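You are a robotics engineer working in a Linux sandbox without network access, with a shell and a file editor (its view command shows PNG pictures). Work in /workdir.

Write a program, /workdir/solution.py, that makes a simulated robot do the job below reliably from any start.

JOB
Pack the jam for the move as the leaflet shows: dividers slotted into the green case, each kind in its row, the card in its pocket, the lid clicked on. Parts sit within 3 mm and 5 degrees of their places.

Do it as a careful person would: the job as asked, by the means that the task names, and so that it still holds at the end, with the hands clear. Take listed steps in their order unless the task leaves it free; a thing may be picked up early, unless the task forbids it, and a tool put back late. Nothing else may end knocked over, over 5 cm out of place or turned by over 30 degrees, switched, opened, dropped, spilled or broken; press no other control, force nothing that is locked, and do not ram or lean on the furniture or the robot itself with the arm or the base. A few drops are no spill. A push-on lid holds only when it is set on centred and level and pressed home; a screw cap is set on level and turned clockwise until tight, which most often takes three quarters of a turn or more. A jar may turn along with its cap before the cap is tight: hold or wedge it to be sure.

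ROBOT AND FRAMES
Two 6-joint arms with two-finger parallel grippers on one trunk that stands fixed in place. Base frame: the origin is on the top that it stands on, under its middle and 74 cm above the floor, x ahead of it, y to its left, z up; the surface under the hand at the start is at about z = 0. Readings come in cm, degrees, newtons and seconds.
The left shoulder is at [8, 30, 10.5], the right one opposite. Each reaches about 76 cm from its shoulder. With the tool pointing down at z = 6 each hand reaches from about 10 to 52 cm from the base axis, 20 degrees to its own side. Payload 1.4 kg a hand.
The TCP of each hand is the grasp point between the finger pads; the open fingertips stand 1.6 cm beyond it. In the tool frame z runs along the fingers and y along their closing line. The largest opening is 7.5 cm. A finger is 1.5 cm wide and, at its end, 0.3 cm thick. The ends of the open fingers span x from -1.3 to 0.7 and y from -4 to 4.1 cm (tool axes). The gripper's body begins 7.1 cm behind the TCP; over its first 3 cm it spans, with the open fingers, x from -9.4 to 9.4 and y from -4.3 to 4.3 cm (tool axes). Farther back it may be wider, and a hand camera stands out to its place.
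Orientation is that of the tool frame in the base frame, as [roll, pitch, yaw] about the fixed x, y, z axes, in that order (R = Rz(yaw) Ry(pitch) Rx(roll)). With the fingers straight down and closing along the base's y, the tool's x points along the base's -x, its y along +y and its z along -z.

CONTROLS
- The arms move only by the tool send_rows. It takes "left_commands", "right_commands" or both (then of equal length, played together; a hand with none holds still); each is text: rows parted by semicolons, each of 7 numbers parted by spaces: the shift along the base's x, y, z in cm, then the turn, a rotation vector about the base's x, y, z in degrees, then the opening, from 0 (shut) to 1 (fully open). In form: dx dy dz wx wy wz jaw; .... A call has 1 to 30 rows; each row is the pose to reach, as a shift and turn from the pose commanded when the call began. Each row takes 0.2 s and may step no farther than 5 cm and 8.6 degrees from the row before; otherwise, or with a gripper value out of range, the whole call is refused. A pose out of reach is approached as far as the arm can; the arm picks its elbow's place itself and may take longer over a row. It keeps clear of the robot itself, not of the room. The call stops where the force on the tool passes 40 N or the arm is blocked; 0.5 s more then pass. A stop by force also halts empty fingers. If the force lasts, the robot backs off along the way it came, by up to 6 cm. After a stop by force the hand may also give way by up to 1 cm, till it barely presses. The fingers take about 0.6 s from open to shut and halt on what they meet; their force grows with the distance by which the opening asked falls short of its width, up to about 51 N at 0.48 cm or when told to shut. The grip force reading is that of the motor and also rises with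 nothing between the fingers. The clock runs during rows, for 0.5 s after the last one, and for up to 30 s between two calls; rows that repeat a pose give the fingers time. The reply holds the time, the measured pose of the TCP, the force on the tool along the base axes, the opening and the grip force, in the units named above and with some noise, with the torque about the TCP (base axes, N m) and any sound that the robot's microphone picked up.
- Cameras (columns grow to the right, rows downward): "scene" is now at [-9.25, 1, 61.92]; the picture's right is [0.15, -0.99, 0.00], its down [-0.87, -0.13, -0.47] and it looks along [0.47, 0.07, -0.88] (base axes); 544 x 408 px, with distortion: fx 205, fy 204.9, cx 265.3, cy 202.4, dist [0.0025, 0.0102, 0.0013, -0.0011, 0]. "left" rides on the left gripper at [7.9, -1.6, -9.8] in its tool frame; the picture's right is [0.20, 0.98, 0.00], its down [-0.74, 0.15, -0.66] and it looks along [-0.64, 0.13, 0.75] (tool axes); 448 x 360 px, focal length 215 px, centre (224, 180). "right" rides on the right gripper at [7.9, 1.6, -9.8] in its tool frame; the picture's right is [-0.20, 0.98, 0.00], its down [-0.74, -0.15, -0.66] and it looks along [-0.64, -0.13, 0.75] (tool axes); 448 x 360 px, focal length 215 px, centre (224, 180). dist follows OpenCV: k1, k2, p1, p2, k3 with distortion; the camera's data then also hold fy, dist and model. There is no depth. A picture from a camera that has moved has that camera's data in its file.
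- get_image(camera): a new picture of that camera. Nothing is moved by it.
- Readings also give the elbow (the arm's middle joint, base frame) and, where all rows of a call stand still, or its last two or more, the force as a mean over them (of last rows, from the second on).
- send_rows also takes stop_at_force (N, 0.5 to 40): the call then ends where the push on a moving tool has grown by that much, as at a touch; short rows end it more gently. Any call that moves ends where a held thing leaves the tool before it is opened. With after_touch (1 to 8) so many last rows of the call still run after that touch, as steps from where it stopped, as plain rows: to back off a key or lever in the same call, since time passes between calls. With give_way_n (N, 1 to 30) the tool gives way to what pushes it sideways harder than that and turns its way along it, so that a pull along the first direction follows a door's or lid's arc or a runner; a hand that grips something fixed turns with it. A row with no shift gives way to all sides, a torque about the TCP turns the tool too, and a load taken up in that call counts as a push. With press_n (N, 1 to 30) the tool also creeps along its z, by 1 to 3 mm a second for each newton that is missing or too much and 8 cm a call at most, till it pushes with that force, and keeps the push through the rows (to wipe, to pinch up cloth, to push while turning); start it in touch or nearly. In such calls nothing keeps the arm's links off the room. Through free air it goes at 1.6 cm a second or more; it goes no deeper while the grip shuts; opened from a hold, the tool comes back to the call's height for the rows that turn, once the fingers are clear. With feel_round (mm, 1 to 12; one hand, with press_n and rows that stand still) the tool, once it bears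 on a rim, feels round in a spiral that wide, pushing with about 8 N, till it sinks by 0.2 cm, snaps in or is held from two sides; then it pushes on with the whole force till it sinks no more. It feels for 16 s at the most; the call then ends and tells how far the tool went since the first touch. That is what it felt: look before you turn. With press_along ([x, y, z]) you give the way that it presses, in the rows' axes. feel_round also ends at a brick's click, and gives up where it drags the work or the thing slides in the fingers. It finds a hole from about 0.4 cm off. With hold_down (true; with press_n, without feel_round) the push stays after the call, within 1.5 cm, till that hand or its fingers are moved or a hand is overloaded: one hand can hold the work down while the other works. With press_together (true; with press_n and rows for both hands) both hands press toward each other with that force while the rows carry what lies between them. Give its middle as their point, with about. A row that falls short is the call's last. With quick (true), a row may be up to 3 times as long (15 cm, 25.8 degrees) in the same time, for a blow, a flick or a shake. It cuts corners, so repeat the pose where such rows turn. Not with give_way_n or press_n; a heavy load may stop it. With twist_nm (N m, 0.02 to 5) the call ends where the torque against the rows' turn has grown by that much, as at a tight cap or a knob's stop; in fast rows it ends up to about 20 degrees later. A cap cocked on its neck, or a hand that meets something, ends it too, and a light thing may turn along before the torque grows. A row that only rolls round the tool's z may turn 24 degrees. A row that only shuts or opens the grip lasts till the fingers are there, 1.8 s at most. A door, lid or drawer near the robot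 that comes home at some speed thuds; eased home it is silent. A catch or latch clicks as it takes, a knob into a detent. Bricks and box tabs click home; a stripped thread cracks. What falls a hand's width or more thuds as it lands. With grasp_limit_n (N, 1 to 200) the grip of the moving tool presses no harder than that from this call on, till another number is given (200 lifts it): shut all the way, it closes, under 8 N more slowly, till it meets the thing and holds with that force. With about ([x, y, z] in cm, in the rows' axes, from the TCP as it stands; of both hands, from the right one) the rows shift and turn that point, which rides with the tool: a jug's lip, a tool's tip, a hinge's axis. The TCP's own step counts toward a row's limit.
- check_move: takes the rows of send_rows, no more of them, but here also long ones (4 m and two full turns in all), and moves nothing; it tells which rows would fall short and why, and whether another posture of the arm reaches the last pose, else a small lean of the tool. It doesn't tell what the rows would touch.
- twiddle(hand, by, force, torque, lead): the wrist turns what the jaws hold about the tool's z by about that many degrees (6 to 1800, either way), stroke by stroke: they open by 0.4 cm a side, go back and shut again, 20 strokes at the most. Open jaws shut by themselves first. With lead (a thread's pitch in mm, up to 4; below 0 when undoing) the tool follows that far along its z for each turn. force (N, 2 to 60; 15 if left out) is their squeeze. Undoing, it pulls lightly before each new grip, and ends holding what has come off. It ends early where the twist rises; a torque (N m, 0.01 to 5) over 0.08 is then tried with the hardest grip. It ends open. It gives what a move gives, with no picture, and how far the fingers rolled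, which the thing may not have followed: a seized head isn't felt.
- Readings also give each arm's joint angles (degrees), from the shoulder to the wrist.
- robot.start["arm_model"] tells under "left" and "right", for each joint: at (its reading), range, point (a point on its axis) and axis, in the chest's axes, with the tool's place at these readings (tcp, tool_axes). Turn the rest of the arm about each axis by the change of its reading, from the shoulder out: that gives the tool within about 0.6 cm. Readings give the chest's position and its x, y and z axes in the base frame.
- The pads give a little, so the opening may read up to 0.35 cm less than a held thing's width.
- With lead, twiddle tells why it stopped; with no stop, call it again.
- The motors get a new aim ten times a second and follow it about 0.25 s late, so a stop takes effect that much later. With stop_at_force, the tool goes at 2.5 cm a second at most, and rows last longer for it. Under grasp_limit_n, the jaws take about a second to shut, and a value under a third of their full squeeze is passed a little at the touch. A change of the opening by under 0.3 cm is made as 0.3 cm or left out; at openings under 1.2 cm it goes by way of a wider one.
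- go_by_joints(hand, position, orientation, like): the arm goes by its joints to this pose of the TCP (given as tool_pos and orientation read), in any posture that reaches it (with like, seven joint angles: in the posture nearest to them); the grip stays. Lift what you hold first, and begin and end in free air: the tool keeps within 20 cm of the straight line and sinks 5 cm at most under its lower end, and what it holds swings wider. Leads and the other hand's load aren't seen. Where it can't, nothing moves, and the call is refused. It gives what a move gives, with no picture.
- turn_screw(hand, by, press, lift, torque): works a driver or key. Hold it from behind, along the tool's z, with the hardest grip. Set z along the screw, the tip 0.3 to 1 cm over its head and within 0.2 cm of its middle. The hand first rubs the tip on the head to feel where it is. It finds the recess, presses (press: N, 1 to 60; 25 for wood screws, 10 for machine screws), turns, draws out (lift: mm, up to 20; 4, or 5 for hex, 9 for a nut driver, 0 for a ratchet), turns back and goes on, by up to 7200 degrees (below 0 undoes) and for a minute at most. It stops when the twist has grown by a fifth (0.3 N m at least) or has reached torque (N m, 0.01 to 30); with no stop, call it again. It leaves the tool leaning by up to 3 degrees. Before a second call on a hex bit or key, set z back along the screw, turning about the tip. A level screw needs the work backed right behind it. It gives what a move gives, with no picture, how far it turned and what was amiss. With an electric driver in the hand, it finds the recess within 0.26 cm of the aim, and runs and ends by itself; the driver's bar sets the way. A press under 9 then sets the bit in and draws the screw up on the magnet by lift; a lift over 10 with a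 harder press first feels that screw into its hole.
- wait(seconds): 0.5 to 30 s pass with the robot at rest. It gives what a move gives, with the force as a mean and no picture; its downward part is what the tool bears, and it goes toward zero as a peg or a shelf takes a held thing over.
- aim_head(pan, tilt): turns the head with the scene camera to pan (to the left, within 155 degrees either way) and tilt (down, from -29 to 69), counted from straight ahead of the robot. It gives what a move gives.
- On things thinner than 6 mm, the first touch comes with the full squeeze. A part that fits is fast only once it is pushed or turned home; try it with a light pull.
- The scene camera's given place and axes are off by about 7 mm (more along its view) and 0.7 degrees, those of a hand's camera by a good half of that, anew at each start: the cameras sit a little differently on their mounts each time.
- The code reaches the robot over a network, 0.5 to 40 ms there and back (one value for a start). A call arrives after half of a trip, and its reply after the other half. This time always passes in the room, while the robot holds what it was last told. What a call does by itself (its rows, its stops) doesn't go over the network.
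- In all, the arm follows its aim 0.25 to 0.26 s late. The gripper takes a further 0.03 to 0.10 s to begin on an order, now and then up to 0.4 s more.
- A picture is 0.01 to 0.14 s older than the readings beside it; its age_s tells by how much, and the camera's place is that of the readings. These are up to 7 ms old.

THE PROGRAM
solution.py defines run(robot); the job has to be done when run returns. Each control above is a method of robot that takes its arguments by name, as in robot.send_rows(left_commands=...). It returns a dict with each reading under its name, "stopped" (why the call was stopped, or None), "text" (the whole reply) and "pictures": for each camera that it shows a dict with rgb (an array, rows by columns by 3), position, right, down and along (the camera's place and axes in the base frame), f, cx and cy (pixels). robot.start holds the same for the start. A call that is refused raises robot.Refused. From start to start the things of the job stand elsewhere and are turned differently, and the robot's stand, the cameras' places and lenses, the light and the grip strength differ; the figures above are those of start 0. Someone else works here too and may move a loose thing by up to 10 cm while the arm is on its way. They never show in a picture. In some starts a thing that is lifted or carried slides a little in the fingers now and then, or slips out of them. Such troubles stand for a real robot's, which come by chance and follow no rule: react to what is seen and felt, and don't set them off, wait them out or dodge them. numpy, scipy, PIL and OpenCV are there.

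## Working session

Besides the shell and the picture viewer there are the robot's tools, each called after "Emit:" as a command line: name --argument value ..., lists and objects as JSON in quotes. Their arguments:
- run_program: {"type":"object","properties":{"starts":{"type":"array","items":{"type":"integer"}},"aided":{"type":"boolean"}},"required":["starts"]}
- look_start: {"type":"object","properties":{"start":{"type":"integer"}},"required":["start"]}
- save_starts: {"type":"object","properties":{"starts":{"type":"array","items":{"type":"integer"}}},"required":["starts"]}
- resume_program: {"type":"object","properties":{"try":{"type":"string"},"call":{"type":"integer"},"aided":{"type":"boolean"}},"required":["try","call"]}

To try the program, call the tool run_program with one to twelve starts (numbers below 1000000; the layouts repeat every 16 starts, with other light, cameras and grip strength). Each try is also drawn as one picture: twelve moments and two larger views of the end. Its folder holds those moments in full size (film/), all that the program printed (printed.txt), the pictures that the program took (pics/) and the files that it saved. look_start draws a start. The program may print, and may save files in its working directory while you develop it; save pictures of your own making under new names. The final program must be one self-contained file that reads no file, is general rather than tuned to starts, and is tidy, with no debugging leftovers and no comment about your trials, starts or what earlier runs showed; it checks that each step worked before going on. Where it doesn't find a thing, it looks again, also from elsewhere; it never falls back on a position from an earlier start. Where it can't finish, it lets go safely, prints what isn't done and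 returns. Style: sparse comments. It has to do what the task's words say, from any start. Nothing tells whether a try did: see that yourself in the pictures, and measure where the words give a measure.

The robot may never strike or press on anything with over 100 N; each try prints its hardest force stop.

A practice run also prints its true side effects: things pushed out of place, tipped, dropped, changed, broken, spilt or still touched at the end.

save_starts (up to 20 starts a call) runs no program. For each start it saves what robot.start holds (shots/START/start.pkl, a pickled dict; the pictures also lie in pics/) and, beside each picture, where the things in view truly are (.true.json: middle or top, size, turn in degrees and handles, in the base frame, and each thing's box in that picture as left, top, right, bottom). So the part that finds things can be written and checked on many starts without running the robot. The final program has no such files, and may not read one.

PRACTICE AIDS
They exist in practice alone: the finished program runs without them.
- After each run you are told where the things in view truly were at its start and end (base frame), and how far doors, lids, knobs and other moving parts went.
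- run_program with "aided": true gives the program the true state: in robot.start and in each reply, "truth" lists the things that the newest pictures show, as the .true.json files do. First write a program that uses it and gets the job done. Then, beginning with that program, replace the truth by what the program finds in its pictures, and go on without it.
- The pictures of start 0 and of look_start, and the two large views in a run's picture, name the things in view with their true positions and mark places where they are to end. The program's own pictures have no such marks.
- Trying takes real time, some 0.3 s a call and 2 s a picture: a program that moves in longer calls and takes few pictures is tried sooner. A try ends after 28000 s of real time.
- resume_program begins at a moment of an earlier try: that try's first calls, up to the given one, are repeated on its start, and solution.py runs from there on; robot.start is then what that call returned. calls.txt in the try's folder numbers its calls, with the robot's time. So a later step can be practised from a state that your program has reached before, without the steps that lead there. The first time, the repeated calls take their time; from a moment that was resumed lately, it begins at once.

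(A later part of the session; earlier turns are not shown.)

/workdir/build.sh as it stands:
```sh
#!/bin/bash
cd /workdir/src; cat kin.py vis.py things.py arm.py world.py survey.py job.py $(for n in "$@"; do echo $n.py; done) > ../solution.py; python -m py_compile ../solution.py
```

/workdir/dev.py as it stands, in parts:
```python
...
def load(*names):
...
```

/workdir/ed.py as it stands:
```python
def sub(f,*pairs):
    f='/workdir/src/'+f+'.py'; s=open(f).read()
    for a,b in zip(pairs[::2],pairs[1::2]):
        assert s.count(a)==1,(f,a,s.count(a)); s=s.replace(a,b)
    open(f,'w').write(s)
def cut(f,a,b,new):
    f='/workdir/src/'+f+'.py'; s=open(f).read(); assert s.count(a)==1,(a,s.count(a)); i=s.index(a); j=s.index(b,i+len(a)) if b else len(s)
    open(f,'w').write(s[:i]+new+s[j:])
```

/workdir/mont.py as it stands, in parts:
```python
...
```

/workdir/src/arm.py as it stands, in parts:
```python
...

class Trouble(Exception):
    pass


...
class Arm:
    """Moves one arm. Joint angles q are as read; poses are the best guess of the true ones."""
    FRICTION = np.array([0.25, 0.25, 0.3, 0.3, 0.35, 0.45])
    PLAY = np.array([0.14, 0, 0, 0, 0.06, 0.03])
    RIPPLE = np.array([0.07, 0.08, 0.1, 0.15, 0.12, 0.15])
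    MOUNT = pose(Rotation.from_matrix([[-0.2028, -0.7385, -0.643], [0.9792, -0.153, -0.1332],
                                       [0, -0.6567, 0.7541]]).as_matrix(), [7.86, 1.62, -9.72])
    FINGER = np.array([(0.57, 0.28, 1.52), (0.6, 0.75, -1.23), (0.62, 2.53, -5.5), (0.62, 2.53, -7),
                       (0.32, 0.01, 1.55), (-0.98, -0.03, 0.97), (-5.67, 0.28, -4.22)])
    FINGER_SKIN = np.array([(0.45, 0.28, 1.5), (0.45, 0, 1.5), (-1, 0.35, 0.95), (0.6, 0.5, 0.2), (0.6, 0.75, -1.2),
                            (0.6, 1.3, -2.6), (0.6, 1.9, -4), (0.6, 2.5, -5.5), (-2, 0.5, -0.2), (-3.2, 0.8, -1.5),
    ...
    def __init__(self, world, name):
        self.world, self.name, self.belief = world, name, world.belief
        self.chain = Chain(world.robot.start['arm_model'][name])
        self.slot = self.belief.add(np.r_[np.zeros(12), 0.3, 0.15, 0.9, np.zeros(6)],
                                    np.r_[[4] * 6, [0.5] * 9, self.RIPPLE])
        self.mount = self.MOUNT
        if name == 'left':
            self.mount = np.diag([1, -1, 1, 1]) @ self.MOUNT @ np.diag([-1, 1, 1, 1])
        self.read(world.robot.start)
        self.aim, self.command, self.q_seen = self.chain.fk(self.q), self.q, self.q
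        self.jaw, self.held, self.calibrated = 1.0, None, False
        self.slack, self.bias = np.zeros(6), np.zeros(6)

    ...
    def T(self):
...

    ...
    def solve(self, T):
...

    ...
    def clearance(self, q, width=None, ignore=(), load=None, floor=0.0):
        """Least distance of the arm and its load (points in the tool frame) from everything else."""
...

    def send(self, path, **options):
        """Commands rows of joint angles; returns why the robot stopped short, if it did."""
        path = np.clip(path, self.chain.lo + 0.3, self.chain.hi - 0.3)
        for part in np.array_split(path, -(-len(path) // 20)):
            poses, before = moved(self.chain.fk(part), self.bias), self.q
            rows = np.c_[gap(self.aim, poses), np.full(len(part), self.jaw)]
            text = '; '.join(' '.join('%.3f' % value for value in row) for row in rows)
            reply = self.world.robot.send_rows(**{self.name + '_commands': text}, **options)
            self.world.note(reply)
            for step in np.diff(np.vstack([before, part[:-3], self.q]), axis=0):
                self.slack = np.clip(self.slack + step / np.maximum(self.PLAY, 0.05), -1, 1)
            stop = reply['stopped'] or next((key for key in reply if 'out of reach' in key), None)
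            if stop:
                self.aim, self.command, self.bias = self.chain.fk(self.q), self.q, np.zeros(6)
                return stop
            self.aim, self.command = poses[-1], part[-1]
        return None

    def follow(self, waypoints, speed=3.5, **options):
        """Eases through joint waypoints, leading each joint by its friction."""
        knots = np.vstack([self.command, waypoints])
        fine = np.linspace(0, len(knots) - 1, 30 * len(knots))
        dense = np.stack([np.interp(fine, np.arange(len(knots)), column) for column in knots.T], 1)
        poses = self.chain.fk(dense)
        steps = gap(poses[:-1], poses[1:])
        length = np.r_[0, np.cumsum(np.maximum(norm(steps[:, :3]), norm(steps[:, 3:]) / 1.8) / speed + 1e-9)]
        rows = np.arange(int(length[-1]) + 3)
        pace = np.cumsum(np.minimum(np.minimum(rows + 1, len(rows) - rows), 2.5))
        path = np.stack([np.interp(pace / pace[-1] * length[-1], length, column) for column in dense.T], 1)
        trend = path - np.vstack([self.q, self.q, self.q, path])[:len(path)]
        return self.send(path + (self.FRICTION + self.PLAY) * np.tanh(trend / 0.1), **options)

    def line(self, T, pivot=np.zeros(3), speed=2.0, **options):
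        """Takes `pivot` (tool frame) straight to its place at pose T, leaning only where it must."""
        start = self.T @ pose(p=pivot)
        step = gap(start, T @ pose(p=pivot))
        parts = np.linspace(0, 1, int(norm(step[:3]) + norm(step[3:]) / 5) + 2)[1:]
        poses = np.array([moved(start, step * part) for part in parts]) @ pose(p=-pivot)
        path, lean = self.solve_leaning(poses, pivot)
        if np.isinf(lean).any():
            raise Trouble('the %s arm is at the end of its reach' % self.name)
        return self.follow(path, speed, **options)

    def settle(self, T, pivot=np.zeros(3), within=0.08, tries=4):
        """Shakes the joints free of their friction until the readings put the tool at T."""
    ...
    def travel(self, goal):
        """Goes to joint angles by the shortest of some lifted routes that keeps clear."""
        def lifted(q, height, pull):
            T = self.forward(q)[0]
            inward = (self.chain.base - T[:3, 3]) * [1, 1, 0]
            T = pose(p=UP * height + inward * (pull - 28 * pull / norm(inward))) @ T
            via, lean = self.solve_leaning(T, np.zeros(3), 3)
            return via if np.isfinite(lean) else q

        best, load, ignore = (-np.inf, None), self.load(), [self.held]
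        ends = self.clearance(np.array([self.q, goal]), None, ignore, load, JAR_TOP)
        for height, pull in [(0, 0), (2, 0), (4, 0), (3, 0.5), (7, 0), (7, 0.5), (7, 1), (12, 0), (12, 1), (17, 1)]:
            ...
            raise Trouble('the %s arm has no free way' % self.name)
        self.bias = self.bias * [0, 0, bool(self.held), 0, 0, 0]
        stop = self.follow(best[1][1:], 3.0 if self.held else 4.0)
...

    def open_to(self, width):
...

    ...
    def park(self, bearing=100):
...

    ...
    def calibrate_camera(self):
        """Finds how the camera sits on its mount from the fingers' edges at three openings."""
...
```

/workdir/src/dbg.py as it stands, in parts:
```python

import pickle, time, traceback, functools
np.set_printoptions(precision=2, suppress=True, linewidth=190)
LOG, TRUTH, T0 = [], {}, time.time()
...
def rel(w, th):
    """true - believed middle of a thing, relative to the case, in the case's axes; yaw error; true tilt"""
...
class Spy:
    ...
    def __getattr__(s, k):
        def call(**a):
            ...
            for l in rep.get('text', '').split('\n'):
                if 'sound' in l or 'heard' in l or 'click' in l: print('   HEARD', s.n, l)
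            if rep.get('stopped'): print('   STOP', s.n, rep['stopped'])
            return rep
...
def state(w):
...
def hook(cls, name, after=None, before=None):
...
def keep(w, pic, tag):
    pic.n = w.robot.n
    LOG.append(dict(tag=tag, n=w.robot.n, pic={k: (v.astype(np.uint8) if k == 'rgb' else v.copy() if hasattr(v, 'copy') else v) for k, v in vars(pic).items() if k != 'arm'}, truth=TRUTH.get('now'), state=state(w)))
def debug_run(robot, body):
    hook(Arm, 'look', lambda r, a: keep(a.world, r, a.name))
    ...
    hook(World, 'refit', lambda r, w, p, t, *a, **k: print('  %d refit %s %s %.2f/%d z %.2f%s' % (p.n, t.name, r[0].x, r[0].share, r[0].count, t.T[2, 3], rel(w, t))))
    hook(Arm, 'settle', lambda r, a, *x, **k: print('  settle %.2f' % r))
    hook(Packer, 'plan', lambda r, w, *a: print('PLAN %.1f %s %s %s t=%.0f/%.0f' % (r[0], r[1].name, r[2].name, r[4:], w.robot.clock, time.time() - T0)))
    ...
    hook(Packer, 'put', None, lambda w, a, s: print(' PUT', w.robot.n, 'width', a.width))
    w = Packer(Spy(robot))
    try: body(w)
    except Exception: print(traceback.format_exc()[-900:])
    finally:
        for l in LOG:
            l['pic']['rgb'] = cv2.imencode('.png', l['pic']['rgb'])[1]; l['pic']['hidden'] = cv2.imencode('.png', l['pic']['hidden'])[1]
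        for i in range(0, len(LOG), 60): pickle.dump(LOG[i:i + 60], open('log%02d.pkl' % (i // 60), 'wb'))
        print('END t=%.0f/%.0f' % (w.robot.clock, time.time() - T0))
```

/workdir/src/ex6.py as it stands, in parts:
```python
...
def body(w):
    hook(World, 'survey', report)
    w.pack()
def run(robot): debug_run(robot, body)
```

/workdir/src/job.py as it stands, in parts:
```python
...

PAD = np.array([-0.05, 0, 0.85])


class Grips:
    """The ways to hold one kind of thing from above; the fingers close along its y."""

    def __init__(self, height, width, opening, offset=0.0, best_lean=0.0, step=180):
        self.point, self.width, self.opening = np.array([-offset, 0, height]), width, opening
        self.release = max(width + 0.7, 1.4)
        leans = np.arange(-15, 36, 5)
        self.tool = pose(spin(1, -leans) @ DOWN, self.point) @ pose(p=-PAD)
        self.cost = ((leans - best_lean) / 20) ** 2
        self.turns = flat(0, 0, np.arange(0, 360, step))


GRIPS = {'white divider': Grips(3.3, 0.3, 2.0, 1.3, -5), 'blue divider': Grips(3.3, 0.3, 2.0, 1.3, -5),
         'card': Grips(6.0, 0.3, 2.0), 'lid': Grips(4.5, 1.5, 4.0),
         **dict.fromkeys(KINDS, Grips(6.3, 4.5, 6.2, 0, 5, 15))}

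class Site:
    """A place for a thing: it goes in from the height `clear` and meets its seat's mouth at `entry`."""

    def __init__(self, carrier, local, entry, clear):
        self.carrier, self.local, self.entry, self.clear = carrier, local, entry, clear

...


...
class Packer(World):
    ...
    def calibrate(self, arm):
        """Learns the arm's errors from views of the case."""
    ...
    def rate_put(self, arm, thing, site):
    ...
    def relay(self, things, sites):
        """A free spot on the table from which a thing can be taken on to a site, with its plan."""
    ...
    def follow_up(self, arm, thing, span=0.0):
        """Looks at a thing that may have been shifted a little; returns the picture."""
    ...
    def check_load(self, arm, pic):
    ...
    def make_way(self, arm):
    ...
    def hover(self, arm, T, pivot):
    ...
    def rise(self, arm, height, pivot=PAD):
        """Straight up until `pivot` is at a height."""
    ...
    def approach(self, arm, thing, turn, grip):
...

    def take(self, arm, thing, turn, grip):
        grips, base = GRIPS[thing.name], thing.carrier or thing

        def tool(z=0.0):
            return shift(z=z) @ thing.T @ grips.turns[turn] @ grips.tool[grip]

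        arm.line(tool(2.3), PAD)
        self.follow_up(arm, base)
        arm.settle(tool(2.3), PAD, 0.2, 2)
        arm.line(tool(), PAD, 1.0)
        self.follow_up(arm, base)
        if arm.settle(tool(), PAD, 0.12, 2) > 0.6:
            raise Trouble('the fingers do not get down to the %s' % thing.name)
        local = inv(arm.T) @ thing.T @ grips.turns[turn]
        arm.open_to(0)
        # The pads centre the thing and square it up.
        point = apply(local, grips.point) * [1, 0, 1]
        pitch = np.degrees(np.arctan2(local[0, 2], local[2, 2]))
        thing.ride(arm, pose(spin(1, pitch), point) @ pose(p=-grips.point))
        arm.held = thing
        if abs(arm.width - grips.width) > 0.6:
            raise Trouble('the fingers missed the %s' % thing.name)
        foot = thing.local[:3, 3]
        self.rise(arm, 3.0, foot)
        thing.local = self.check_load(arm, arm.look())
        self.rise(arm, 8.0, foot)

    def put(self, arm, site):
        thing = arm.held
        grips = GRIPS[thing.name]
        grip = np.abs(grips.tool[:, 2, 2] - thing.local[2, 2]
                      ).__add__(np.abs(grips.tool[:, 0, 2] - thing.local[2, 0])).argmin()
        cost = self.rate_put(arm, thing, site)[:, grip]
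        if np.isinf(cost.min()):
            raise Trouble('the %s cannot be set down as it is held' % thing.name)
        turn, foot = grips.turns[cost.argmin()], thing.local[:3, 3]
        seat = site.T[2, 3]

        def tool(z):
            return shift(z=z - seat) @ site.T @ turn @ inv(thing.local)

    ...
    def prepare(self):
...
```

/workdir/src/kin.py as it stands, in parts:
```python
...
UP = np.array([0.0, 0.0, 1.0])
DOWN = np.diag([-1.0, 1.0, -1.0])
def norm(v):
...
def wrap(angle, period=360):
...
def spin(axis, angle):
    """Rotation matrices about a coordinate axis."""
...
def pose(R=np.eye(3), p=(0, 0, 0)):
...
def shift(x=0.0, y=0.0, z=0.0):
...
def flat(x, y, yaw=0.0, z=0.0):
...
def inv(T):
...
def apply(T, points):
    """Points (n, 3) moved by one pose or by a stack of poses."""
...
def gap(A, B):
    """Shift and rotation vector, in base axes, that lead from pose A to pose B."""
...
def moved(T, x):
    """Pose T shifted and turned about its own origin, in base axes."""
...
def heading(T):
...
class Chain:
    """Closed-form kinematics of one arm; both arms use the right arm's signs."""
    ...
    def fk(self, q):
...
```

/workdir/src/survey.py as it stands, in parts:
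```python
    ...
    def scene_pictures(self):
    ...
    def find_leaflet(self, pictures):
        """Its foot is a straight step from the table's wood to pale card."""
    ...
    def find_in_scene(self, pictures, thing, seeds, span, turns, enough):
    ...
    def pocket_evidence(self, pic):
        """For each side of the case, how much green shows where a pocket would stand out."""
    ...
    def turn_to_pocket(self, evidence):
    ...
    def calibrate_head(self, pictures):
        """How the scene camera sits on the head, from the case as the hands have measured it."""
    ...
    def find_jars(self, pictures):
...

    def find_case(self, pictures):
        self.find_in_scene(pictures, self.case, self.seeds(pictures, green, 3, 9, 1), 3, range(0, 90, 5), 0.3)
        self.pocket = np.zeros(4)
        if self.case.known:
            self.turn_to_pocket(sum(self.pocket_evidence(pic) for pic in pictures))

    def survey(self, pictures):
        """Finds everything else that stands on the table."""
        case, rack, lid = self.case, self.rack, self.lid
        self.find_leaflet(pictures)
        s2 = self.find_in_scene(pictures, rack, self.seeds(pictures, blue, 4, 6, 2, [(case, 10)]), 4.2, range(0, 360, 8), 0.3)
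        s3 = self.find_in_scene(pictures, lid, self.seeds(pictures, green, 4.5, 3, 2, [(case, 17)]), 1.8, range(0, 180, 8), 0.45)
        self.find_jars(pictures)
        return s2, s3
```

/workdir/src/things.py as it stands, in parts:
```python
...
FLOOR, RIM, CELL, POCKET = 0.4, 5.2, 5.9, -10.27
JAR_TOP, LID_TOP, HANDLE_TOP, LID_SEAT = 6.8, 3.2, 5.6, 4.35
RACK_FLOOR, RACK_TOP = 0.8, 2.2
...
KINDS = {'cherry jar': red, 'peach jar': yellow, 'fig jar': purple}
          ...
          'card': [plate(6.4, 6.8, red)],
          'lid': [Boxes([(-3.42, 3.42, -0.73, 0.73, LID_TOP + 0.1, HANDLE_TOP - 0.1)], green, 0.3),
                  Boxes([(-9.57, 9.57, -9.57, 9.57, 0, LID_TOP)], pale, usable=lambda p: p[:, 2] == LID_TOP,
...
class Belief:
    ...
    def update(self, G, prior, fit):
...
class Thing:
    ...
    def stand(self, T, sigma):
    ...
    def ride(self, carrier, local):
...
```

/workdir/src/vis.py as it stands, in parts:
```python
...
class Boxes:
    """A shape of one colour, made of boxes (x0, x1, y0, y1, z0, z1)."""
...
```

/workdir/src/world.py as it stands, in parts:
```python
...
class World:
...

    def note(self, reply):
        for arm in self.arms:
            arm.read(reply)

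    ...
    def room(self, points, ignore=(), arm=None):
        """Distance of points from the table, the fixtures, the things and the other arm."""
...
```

```bash
cd /workdir; python - <<'E'
from ed import *
sub('things',"Boxes([(-3.42, 3.42, -0.73, 0.73, LID_TOP + 0.1, HANDLE_TOP - 0.1)], green, 0.3)","Boxes([(-3.52, 3.52, -0.8, 0.8, LID_TOP, HANDLE_TOP)], green, 0.3, close=hue, rounding=0.42)",
"6.8, 3.2, 5.6, 4.35","6.8, 3.24, 5.6, 4.35")
sub('job',"'card': Grips(6.0, 0.3, 2.0), 'lid': Grips(4.5, 1.5, 4.0)","'card': Grips(6.0, 0.3, 2.0, -2.0, -8), 'lid': Grips(4.5, 1.6, 4.0)")
E
cat > src/ex8.py <<'E'
def body(w):
    w.prepare(); a = w.arms[1]; a.open_to(0); D = []
    x, y = np.meshgrid(np.arange(10, 44, 2), np.arange(-50, 0, 2)); P = np.c_[x.ravel(), y.ravel(), 0 * x.ravel() + 2.1]
    r = norm((P - a.chain.base)[:, :2]); P = P[(r > 20) & (r < 42)]; P = P[w.room(P + UP * 3, [w.lid]).argsort()[::-1]]
    P = [p for p in P if w.room(p[None] + UP * 2)[0] > 3.5]
    for p, turn, lean in ((P[0], 0, 0), (P[0], 70, 0), (P[len(P) // 2], -50, 20)):
        d = p - a.chain.base; T = flat(*p[:2], np.degrees(np.arctan2(d[1], d[0])) + turn, 1.6) @ pose(spin(1, -lean) @ DOWN)
        if a.clearance(a.solve(shift(z=2) @ T)) < 1: continue
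        w.hover(a, shift(z=8) @ T, PAD); a.line(T, PAD)
        for dz in (0.5, 2, 4, 5.5, 3):
            a.line(shift(z=-dz) @ T, PAD, 1); rep = w.robot.wait(seconds=0.8); w.note(rep)
            D.append((a.q, a.command, a.force, rep['right_ft_torque']))
        a.line(shift(z=8) @ T, PAD)
    pickle.dump(D, open('k.pkl', 'wb')); print(rep['text'])
def run(robot): debug_run(robot, body)
E
./build.sh dbg ex8
```

```text
(no output)
```

Emit:
run_program --starts '[3]' --aided true

```text
start 3: the program ran to its end; ended at 158 s after 100 calls; force stops 6, the hardest at 48 N; side effects: none; picture: runs/014_start3/film.png
truly, at the start (base frame, cm): jam case middle [35.4, -3.4, 2.6], turned 89.0 degrees; white divider middle [39.4, -20.6, 3.0], turned 176.0 degrees; blue divider middle [39.1, -26.6, 3.0], turned 176.0 degrees; white divider middle [39.2, -23.6, 3.0], turned 176.0 degrees; blue divider middle [38.9, -29.6, 3.0], turned 176.0 degrees; fragile card middle [38.7, -32.6, 4.2], turned 176.0 degrees; cherry jam jar middle [25.6, 34.2, 3.4], turned 83.0 degrees; cherry jam jar middle [33.6, 11.9, 3.4], turned 15.0 degrees; cherry jam jar middle [38.1, 36.8, 3.4], turned -149.0 degrees; peach jam jar middle [28.5, 24.7, 3.4], turned 140.0 degrees; peach jam jar middle [54.7, 18.9, 3.4], turned -16.0 degrees; peach jam jar middle [51.0, 36.2, 3.4], turned -102.0 degrees; fig jam jar middle [43.4, 12.2, 3.4], turned 139.0 degrees; fig jam jar middle [17.4, -18.1, 3.4], turned 58.0 degrees; fig jam jar middle [5.8, 8.4, 3.4], turned 96.0 degrees; clear lid middle [34.4, -52.2, 2.8], turned 47.0 degrees
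truly, at the end (base frame, cm): jam case middle [35.4, -3.4, 2.6], turned 89.0 degrees; white divider middle [39.4, -20.6, 3.0], turned 176.0 degrees; blue divider middle [39.1, -26.6, 3.0], turned 176.0 degrees; white divider middle [39.2, -23.6, 3.0], turned 176.0 degrees; blue divider middle [38.9, -29.6, 3.0], turned 176.0 degrees; fragile card middle [38.7, -32.6, 4.2], turned 176.0 degrees; cherry jam jar middle [25.6, 34.2, 3.4], turned 83.0 degrees; cherry jam jar middle [33.6, 11.9, 3.4], turned 15.0 degrees; cherry jam jar middle [38.1, 36.8, 3.4], turned -149.0 degrees; peach jam jar middle [28.5, 24.7, 3.4], turned 140.0 degrees; peach jam jar middle [54.7, 18.9, 3.4], turned -16.0 degrees; peach jam jar middle [51.0, 36.2, 3.4], turned -102.0 degrees; fig jam jar middle [43.4, 12.2, 3.4], turned 139.0 degrees; fig jam jar middle [17.4, -18.1, 3.4], turned 58.0 degrees; fig jam jar middle [5.8, 8.4, 3.4], turned 96.0 degrees; clear lid middle [34.4, -52.2, 2.8], turned 47.0 degrees
 35 see case [ 0.01  0.01 -0.05 -0.09 -0.    0.06] [ 0.01  0.   -0.01] 0.85/143
  40 see case [ 0.14 -0.58 -0.01 -2.83 -2.09  0.64] [0.04 0.04 0.06] 0.89/157
  42 see case [ 0.18 -0.04 -0.12 -0.02 -0.26 -0.02] [0.09 0.02 0.14] 0.91/148
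  44 see case [ 0.06  0.02 -0.14 -0.09 -0.01 -0.04] [ 0.04 -0.04  0.05] 0.88/153
  46 see case [ 0.21 -0.    0.02  0.1  -0.51  0.21] [0.11 0.05 0.18] 0.93/106
  48 see case [ 0.    0.02  0.02  0.05 -0.08 -0.07] [ 0.05 -0.03  0.07] 0.99/172
  50 see case [-0.03 -0.04  0.07 -0.06  0.01 -0.08] [-0.02 -0.06 -0.04] 0.81/130
  52 see case [ 0.14  0.03  0.19  0.29 -0.17 -0.16] [0.07 0.09 0.12] 0.84/140
   STOP 70 stopped in row 10 (right hand): the force on the tool passed its limit at 46 N (the readings are from after the stop); the commanded pose is now the measured one
   STOP 81 stopped in row 7 (right hand): the force on the tool passed its limit at 46 N (the readings are from after the stop); the commanded pose is now the measured one
   STOP 83 stopped in row 6 (right hand): the force on the tool passed its limit at 46 N (the readings are from after the stop); the commanded pose is now the measured one
   STOP 94 stopped in row 7 (right hand): the force on the tool passed its limit at 45 N (the readings are from after the stop); the commanded pose is now the measured one
   STOP 96 stopped in row 6 (right hand): the force on the tool passed its limit at 48 N (the readings are from after the stop); the commanded pose is now the measured one
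   STOP 98 stopped in row 6 (right hand): the force on the tool passed its limit at 41 N (the readings are from after the stop); the commanded pose is now the measured one
clock: 156.1
left_tool_pos: [1.25, 52.06, 14.81]
left_orientation: [177.9, -5.2, -80.5]
left_force: [-0.2, -0.4, 0.5]
left_mean force: [0.29, 0.31, 0.06]
left_ft_torque: [0.01, -0.01, -0.02]
left_width: 1.59
left_gripper_force: 0.0
left_joint angles: [-100.4, 4.2, 0.0, 96.2, 84.8, 92.2, -0.8]
left_elbow: [5.3, 33.9, 36.8]
right_tool_pos: [18.94, -47.9, 1.93]
right_orientation: [177.1, 18.8, 72.7]
right_force: [-0.8, 0.9, 5.0]
right_mean force: [0.02, 1.05, 5.09]
right_ft_torque: [0.03, 0.05, -0.01]
right_width: 0.0
right_gripper_force: 0.1
right_joint angles: [-52.8, -13.7, 0.0, 140.5, 39.5, 103.5, 52.4]
right_elbow: [3.41, -26.61, 36.21]
chest position: [-0.0, -0.0, 10.5]
chest axes: [[1.0, 0.0, 0.0], [0.0, 1.0, -0.0001], [0.0, 0.0001, 1.0]]
head pan, tilt: [0.1, 58.0]
stops so far: 6, the hardest at 48 N
END t=158/134
```

```bash
cd /workdir; python - <<'E'
from dev import *
g=load('kin'); globals().update(g)
c=Chain(pickle.load(open('shots/3/start.pkl','rb'))['arm_model']['right'])
D=pickle.load(open(sorted(glob.glob('runs/*/k.pkl'))[-1],'rb')); A=[];B=[]
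for q,cmd,F,M in D:
    J=gap(c.fk(q),c.fk(q+np.eye(6)*1e-3))*1e3  # cm/deg, deg/deg
    tau=J[:,:3]@F*.573+J[:,3:]@M; print(q.round(),F,np.array(M),'dq',q-cmd,'tau',tau); A.append(q-cmd);B.append(tau)
A=np.array(A);B=np.array(B); print('K Nm/rad',(A*B).sum(0)/(A*A).sum(0)*57.3)
E
```

```text
[-78.   0. 129.  50.  -3.   2.] [-0.9  0.1  9.8] [-0.13  0.01  0.  ] dq [-0.2  -1.03 -1.23  1.94  0.32 -0.52] tau [-0.17 -1.92 -1.84  0.36  0.09 -0.02]
[-79.   0. 129.  50.  -3.   1.] [-0.8 -1.  23.1] [-0.11  0.01  0.02] dq [ 0.09 -2.84 -3.16  5.68  0.77 -0.4 ] tau [-0.19 -4.45 -4.66  0.68 -0.03 -0.02]
[-79.   1. 130.  50.  -3.   1.] [-2.   0.8 37.1] [-0.29  0.01  0.01] dq [-0.54 -5.16 -4.98 10.59  0.51 -0.52] tau [-0.34 -6.93 -6.52  1.69 -0.01 -0.02]
[-79.  -0. 130.  51.  -3.   1.] [ 0.7 -0.3  3.6] [0.02 0.02 0.03] dq [-0.01 -0.07  0.03 -0.57 -0.29  0.09] tau [ 0.15 -0.67 -0.78  0.09 -0.13  0.01]
[-79.   1. 130.  50.  -3.   2.] [-1.4  1.3 33.8] [-0.21  0.06  0.03] dq [-0.24 -3.66 -3.8   8.71 -0.02 -0.48] tau [-0.18 -6.09 -5.59  1.83 -0.07 -0.01]
[-68.  -5. 134.  50.  -3. -58.] [ 1.3  1.1 14.9] [ 0.    0.07 -0.02] dq [-0.39 -0.55 -1.9   2.01 -0.05  0.49] tau [ 0.29 -2.67 -2.87  0.47  0.21  0.09]
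[-68.  -5. 135.  50.  -3. -57.] [ 3.3  2.3 27.7] [ 0.06  0.13 -0.03] dq [-0.28 -2.33 -3.51  5.74  0.62  0.56] tau [ 0.73 -4.84 -5.22  0.96  0.23  0.19]
[-68.  -5. 134.  51.  -2. -56.] [0.9 0.7 3.7] [ 0.01  0.03 -0.01] dq [ 0.    0.02  0.02 -0.54 -0.03  0.02] tau [ 0.2  -0.62 -0.62  0.19 -0.05  0.05]
[-68.  -5. 134.  52.  -2. -56.] [ 1.5 -0.4  4.1] [ 0.02 -0.01  0.01] dq [ 0.03 -0.04  0.04 -0.64 -0.06  0.03] tau [ 0.28 -0.79 -1.13 -0.09 -0.1  -0.01]
[-68.  -4. 135.  51.  -3. -57.] [ 4.   4.8 38.2] [ 0.03  0.08 -0.02] dq [ 0.17 -3.44 -4.51  9.5   0.8   1.1 ] tau [ 0.97 -6.34 -6.35  1.93  0.23  0.35]
[-53. -13. 140.  40.  13.  53.] [-2.4  1.1 15.8] [0.12 0.05 0.  ] dq [-0.18 -0.68 -1.59  1.81  0.95 -0.93] tau [-0.29 -2.85 -3.2   0.23  0.24 -0.11]
[-53. -13. 141.  39.  14.  53.] [-3.5  6.2 30.2] [ 0.15  0.08 -0.09] dq [ 0.1  -2.35 -3.47  5.52  1.44 -1.1 ] tau [ 0.09 -5.25 -5.2   1.03 -0.   -0.12]
[-53. -14. 141.  40.  14.  52.] [-0.1  0.9  4.6] [ 0.01  0.02 -0.03] dq [-0.02 -0.03  0.03 -0.09 -0.07 -0.04] tau [ 0.07 -0.84 -0.92  0.07 -0.03  0.01]
[-53. -14. 141.  40.  14.  52.] [0.5 1.8 5.1] [0.01 0.01 0.03] dq [-0.03 -0.01 -0.01 -0.04 -0.04  0.05] tau [ 0.35 -0.91 -0.94  0.13 -0.23 -0.02]
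[-53. -14. 141.  40.  13.  52.] [-0.8  0.9  5. ] [ 0.03  0.05 -0.01] dq [-0.04 -0.02  0.   -0.07 -0.07 -0.06] tau [-0.04 -0.85 -0.85  0.19  0.06 -0.04]
K Nm/rad [12.09 95.84 82.4  10.27  6.75  9.62]
```

```bash
cd /workdir
python - <<'E'
from ed import *
sub('arm',
"    FRICTION = np","    STIFFNESS = np.array([80, 80, 80, 10, 10, 10])\n    FRICTION = np",
"self.slack, self.bias = np.zeros(6), np.zeros(6)","self.slack, self.bias, self.lift = np.zeros(6), np.zeros(6), 0.0",
"""    def send(self, path, **options):
        \"\"\"Commands rows of joint angles; returns why the robot stopped short, if it did.\"\"\"
        path = np.clip(path, self.chain.lo + 0.3, self.chain.hi - 0.3)
        for part in np.array_split(path, -(-len(path) // 20)):
            poses, before = moved(self.chain.fk(part), self.bias), self.q
""","""    def give(self, q):
        \"\"\"How far the soft joints yield to each newton that the pads bear, in degrees.\"\"\"
        height = (self.chain.fk(q[..., None, :] + np.eye(7, 6) * 1e-3) @ np.r_[PAD, 1])[..., 2]
        return np.degrees(np.degrees(height[..., :6] - height[..., 6:]) * 10 / self.STIFFNESS)

    def send(self, path, lift=None):
        \"\"\"Commands rows of joint angles and upward forces; returns why the robot stopped, if it did.\"\"\"
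        lift = np.full(len(path), self.lift) if lift is None else lift
        aims = np.clip(path + self.give(path) * lift[:, None], self.chain.lo + 0.3, self.chain.hi - 0.3)
        for chunk in np.array_split(np.arange(len(path)), -(-len(path) // 20)):
            part, poses, before = path[chunk], moved(self.chain.fk(aims[chunk]), self.bias), self.q
""",
"{self.name + '_commands': text}, **options)","{self.name + '_commands': text})",
"def follow(self, waypoints, speed=3.5, **options):","def follow(self, waypoints, speed):",
"np.tanh(trend / 0.1), **options)","np.tanh(trend / 0.1))",
"speed=2.0, **options):","speed=2.0):",
"return self.follow(path, speed, **options)","return self.follow(path, speed)",
"self.bias = self.bias * [0, 0, bool(self.held), 0, 0, 0]","self.bias = np.zeros(6)",
"class Trouble(Exception):\n    pass\n","PAD = np.array([-0.05, 0, 0.85])\n\n\nclass Trouble(Exception):\n    pass\n")
sub('world',"    def note(self, reply):\n","    def note(self, reply):\n        self.heard += str(reply.get('heard') or '')\n")
sub('job',"PAD = np.array([-0.05, 0, 0.85])\n\n\n","",
"def __init__(self, height, width, opening, offset=0.0, best_lean=0.0, step=180):\n        self.point, self.width, self.opening = np.array([-offset, 0, height]), width, opening\n        self.release = max(width + 0.7, 1.4)\n        leans = np.arange(-15, 36, 5)\n        self.tool = pose(spin(1, -leans) @ DOWN, self.point) @ pose(p=-PAD)\n        self.cost = ((leans - best_lean) / 20) ** 2\n",
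"def __init__(self, height, width, opening, weight, offset=0.0, best_lean=0.0, step=180):\n        self.point, self.width, self.opening = np.array([-offset, 0, height]), width, opening\n        self.release, self.weight = max(width + 0.7, 1.4), weight\n        self.leans = np.arange(-15, 36, 5)\n        self.tool = pose(spin(1, -self.leans) @ DOWN, self.point) @ pose(p=-PAD)\n        self.cost = ((self.leans - best_lean) / 20) ** 2\n",
"self.carrier, self.local, self.entry, self.clear = carrier, local, entry, clear","self.carrier, self.local, self.entry, self.clear, self.thing = carrier, local, entry, clear, None")
cut('job',"GRIPS = {","class Site","""GRIPS = {**dict.fromkeys(('white divider', 'blue divider'), Grips(3.3, 0.3, 2.0, 0.2, 1.3, -5)),
         **dict.fromkeys(KINDS, Grips(6.3, 4.5, 6.2, 1.0, 0, 5, 15)),
         'card': Grips(6.0, 0.3, 2.0, 0.1, -2.0, -8), 'lid': Grips(4.5, 1.6, 4.0, 1.2)}


""")
cut('job',"    def take(self","def run(robot)",'''    def take(self, arm, thing, turn, grip):
        grips, base = GRIPS[thing.name], thing.carrier or thing

        def tool(z=0.0):
            return shift(z=z) @ thing.T @ grips.turns[turn] @ grips.tool[grip]

        arm.line(tool(2.3), PAD)
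        self.follow_up(arm, base)
        arm.settle(tool(2.3), PAD, 0.25, 2)
        arm.line(tool(), PAD, 1.0)
        self.follow_up(arm, base)
        if arm.settle(tool(), PAD, 0.15, 2) > 0.6:
            raise Trouble('the fingers do not get down to the %s' % thing.name)
        local = inv(arm.T) @ thing.T @ grips.turns[turn]
        arm.open_to(0)
        if abs(arm.width - grips.width) > 0.6:
            arm.open_to(grips.opening)
            raise Trouble('the fingers missed the %s' % thing.name)
        # The pads centre the thing and square it up.
        pitch = np.degrees(np.arctan2(-local[0, 2], -local[2, 2]))
        thing.ride(arm, pose(spin(1, pitch) @ DOWN, apply(local, grips.point) * [1, 0, 1]) @ pose(p=-grips.point))
        arm.held, arm.lift = thing, grips.weight
        self.rise(arm, 3.0, thing.local[:3, 3])
        thing.local = self.check_load(arm, arm.look())
        self.rise(arm, 8.0, thing.local[:3, 3])

    def put(self, arm, site):
        thing, seat = arm.held, site.T[2, 3]
        grips = GRIPS[thing.name]
        cost = self.rate_put(arm, thing, site)[:, self.grip_of(thing)]
        if np.isinf(cost.min()):
            raise Trouble('the %s cannot be set down as it is held' % thing.name)
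        turn, aside = grips.turns[cost.argmin()], 0.0

        def tool(z):
            return shift(z=z - seat) @ site.T @ turn @ shift(aside) @ inv(thing.local)

        def look():
            self.check_load(arm, self.follow_up(arm, site.carrier) if site.carrier else arm.look())

        def foot():
            return thing.local[:3, 3]

        self.make_way(arm)
        self.hover(arm, tool(max(site.clear + 1, 8)), foot())
        look()
        if site.carrier:
            arm.settle(tool(site.clear + 0.8), foot(), 0.4, 2)
            for aside in (0, 0, 0.15, -0.15, 0.3, -0.3):
                arm.line(tool(site.entry + 0.6), foot(), 1.0)
                for _ in range(2):
                    look()
                    arm.settle(tool(site.entry + 0.6), foot(), 0.06 if thing in self.plates else 0.1)
                z = max(site.entry - 1.2, seat + 0.2)
                arm.line(tool(z), foot(), 0.5)
                if thing.T[2, 3] < (z + site.entry) / 2:
                    break
            else:
                raise Trouble('the %s does not go in' % thing.name)
            aside = 0.0
        if thing is self.lid and site.carrier:
            self.press_lid(arm)
        else:
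            arm.line(tool(seat + 0.4), foot(), 1.0)
            look()
            arm.settle(tool(seat + 0.3), foot(), 0.08 if thing in self.jars else 0.3, 2)
            arm.lift = 0.0
            arm.line(tool(seat - 0.2), foot(), 0.5)
        self.let_go(arm, site)

    def grip_of(self, thing):
        lean = np.degrees(np.arctan2(-thing.local[0, 2], -thing.local[2, 2]))
        return np.abs(GRIPS[thing.name].leans - lean).argmin()

    def let_go(self, arm, site):
        thing, grips = arm.held, GRIPS[arm.held.name]
        arm.open_to(grips.release)
        arm.held, arm.lift = None, 0.0
        if site.carrier:
            thing.ride(site.carrier, site.local)
        else:
            thing.stand(site.T, (0.3, 0.3, 1))
        self.rise(arm, max(10.0, apply(thing.T, grips.point)[2] + 3))
        site.thing = thing

    def press_lid(self, arm):
        """Presses harder and harder until the lid snaps on, then tries it with a light pull."""
        self.heard, force = '', 0.0
        arm.lift, arm.bias = 0.0, np.zeros(6)
        rest = np.tile(arm.solve(shift(z=LID_SEAT + 0.1 - self.lid.T[2, 3]) @ arm.T), (5, 1))
        while force < 36 and 'snap' not in self.heard:
            if arm.send(rest, -np.linspace(force, force + 4, 5)):
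                force = 0.0
                break
            force += 4
        arm.send(rest, np.linspace(-force, 0, 5))
        height = self.lid.T[2, 3]
        arm.send(rest, np.linspace(2, 5, 5))
        held = self.lid.T[2, 3] - height < 0.45
        arm.send(rest)
        if not held:
            raise Trouble('the lid does not click on')

    # The job

    def bring(self, things, sites):
        """Takes one of the things one step toward one of the sites."""
        for arm in self.arms:
            if arm.held:
                grip = self.grip_of(arm.held)
                return self.put(arm, min(sites, key=lambda s: self.rate_put(arm, arm.held, s)[:, grip].min()))
        plan = self.plan(things, sites)
        if plan[0] > 9 and not things[0].carrier:
            self.look_around()
            plan = min(self.plan(things, sites), self.relay(things, sites), key=lambda p: p[0])
        if np.isinf(plan[0]):
            raise Trouble('no arm can bring the %s' % things[0].name)
        _, arm, thing, site, turn, grip = plan
        self.approach(arm, thing, turn, grip)
        self.take(arm, thing, turn, grip)
        self.put(arm, site)

    def steps(self):
        case, plates = self.case, self.plates
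        places = [flat(0, CELL / 2), flat(0, -CELL / 2), flat(CELL / 2, 0, 90), flat(-CELL / 2, 0, 90)]
        for plate, place in zip(plates, places):
            yield [plate], [Site(case, place @ shift(z=FLOOR), RIM, RIM)]
        yield plates[4:], [Site(case, flat(0, POCKET, 0, FLOOR), 3.1, RIM)]
        for name, row in zip(KINDS, (CELL, 0, -CELL)):
            yield ([jar for jar in self.jars if jar.name == name],
                   [Site(case, flat(x, row, 0, FLOOR), RIM, FLOOR + JAR_TOP) for x in (-CELL, 0, CELL)])
        yield [self.lid], [Site(case, flat(0, 0, 0, LID_SEAT), RIM + 0.3, FLOOR + JAR_TOP)]

    def prepare(self):
        for arm in self.arms:
            arm.calibrate_camera()
        before = self.scene_pictures()
        self.find_leaflet(before)
        self.find_case(before)
        for arm in self.arms:
            arm.park()
        for arm in self.arms:
            self.calibrate(arm)
        pictures = self.scene_pictures()
        self.head = self.calibrate_head(pictures)
        for pic in before + pictures:
            pic.T = pic.T @ self.head
        self.find_leaflet(pictures)
        self.survey(before + pictures)

    def look_around(self):
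        """Finds everything anew; what the parked arms hide is sought with the arms elsewhere."""
        pictures = []
        for bearing in (100, 45):
            for arm in self.arms:
                self.rise(arm, 9.0, arm.held.local[:3, 3] if arm.held else PAD)
                arm.park(bearing)
            pictures += self.scene_pictures()
            self.find_case(pictures)
            self.survey(pictures)
            if all(thing.known for thing in self.things if thing is not self.rack):
                break

    def pack(self):
        for things, sites in self.steps():
            troubles = 0
            for site in sites:
                site.thing = next((t for t in things if t.carrier is self.case and norm(t.xy - site.T[:2, 3]) < 1), None)
            while not all(site.thing for site in sites):
                try:
                    loose = [thing for thing in things if thing.known and thing.carrier is not self.case]
                    if not loose:
                        raise Trouble('the %s is not found' % things[0].name)
                    self.bring(loose, [site for site in sites if not site.thing])
                except Trouble as trouble:
                    print('TROUBLE', trouble)
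                    troubles += 1
                    if troubles > 2:
                        raise
                    self.look_around()
        for arm in self.arms:
            arm.park()


''')
cut('survey',"    def find_case(self",None,'''    def find_case(self, pictures):
        case, before, known = self.case, self.case.T, self.case.known
        self.find_in_scene(pictures, case, self.seeds(pictures, green, 3, 9, 1), 4.2, range(0, 360 if known else 90, 5), 0.3)
        if case.known and known:
            self.belief.x[case.slot[2]] = heading(before) + wrap(heading(case.T) - heading(before), 90)
            if norm(gap(case.T, before) / [1, 1, 1, 3, 3, 3]) < 1.2:
                case.stand(before, (0.2, 0.2, 0.5))
        elif case.known:
            self.pocket = np.zeros(4)
            self.turn_to_pocket(sum(self.pocket_evidence(pic) for pic in pictures))

    def survey(self, pictures):
        """Finds the rack, the lid and the jars that stand on the table."""
        case, rack, lid = self.case, self.rack, self.lid
        s2 = s3 = 0
        if self.plates[3].carrier is rack:
            seeds = self.seeds(pictures, blue, 4, 6, 2, [(case, 10)])
            s2 = self.find_in_scene(pictures, rack, seeds, 4.2, range(0, 360, 8), 0.3)
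        elif self.plates[4].carrier is rack:
            before = heading(rack.T)
            s2 = self.find_in_scene(pictures, rack, [rack.xy], 12, before + np.arange(-48, 49, 8), 0.3)
        if not lid.carrier:
            seeds = self.seeds(pictures, green, 4.5, 3, 2, [(case, 17)])
            s3 = self.find_in_scene(pictures, lid, seeds, 1.8, range(0, 180, 8), 0.45)
        self.find_jars(pictures)
        return s2, s3
''')
sub('dbg',"    LOG.append(dict(tag=tag, n=w.robot.n, pic={k: (v.astype(np.uint8) if k == 'rgb' else v.copy() if hasattr(v, 'copy') else v) for k, v in vars(pic).items() if k != 'arm'}, truth=TRUTH.get('now'), state=state(w)))",
"    LOG.append(dict(tag=tag, n=w.robot.n, pic={k: (cv2.imencode('.png', v.astype(np.uint8))[1] if k in ('rgb', 'hidden') else v.copy()) for k, v in vars(pic).items() if k not in ('arm', 'n')}, truth=TRUTH.get('now'), state=state(w)))\n    if len(LOG) % 50 == 0: flush()",
"""        for l in LOG:
            l['pic']['rgb'] = cv2.imencode('.png', l['pic']['rgb'])[1]; l['pic']['hidden'] = cv2.imencode('.png', l['pic']['hidden'])[1]
        for i in range(0, len(LOG), 60): pickle.dump(LOG[i:i + 60], open('log%02d.pkl' % (i // 60), 'wb'))
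""","        flush(); sys.stdout = OUT; print(''.join(BRIEF)[-1500:])\n",
"def debug_run(robot, body):",'''def flush():
    i = (len(LOG) - 1) // 50; pickle.dump(LOG[50 * i:], open('log%02d.pkl' % i, 'wb'))
    if len(LOG) % 50 == 0:
        for l in LOG: l['pic'] = None
OUT, BRIEF = sys.stdout, []
class Tee:
    f, line = open('debug.txt', 'w'), ''
    def write(s, x):
        s.f.write(x); s.line += x
        if s.line.endswith('\\n'):
            if not s.line.startswith((' ', 'PLAN')): BRIEF.append(s.line)
            s.line = ''; s.f.flush()
    def flush(s): pass
def save(w):
    def pack(o): return {k: ('@', (w.things + w.arms).index(v)) if isinstance(v, (Thing, Arm)) else v for k, v in vars(o).items() if k not in ('world', 'belief', 'chain', 'shapes', 'robot', 'arms', 'things', 'plates', 'jars')}
    pickle.dump(dict(objs=[pack(o) for o in w.things + w.arms + [w, w.belief]], model=w.robot.start['arm_model']), open('ckpt_%d.pkl' % w.robot.n, 'wb'))
def restore(robot, run, n):
    d = pickle.load(open('/workdir/runs/%s/ckpt_%d.pkl' % (run, n), 'rb')); s = Spy(robot); s.start = dict(robot.start, arm_model=d['model']); s.n = n
    if 'left_tool_pos' not in s.start: s.start.update(robot.wait(seconds=0.5)); s.n += 1
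    w = Packer(s); all_ = w.things + w.arms
    for o, v in zip(all_ + [w, w.belief], d['objs']):
        for k, x in v.items(): setattr(o, k, all_[x[1]] if isinstance(x, tuple) and len(x) == 2 and isinstance(x[0], str) else x)
    return w
def debug_run(robot, body, resume=None):
    sys.stdout = Tee()''',
"import pickle,","import sys, pickle,",
"    w = Packer(Spy(robot))\n","    hook(Packer, 'bring', None, lambda w, *a: (save(w), print(' CKPT', w.robot.n)))\n    hook(Packer, 'look_around', None, lambda w, *a: (save(w), print(' CKPT', w.robot.n)))\n    hook(Packer, 'let_go', lambda r, w, a, s: (a.look(), print(' DONE', s.thing.name, rel(w, s.thing))))\n    w = restore(robot, *resume) if resume else Packer(Spy(robot))\n",
"print('  settle %.2f' % r)","print('  settle %.2f lift %.2f' % (r, a.lift - a.give(a.q)[1:4] @ (a.q - a.command + a.give(a.q) * 0)[1:4] / (a.give(a.q)[1:4] ** 2).sum()), a.bias[:3])",
"print('   HEARD', s.n, l)","print('HEARD', s.n, l, rep['right_force'], rep['left_force'])",
"print('   STOP', s.n, rep['stopped'])","print('STOP', s.n, rep['stopped'][:110])")
sub('ex6',"    w.pack()","    w.prepare(); w.pack()")
E
./build.sh dbg ex6
```

```text
(no output)
```

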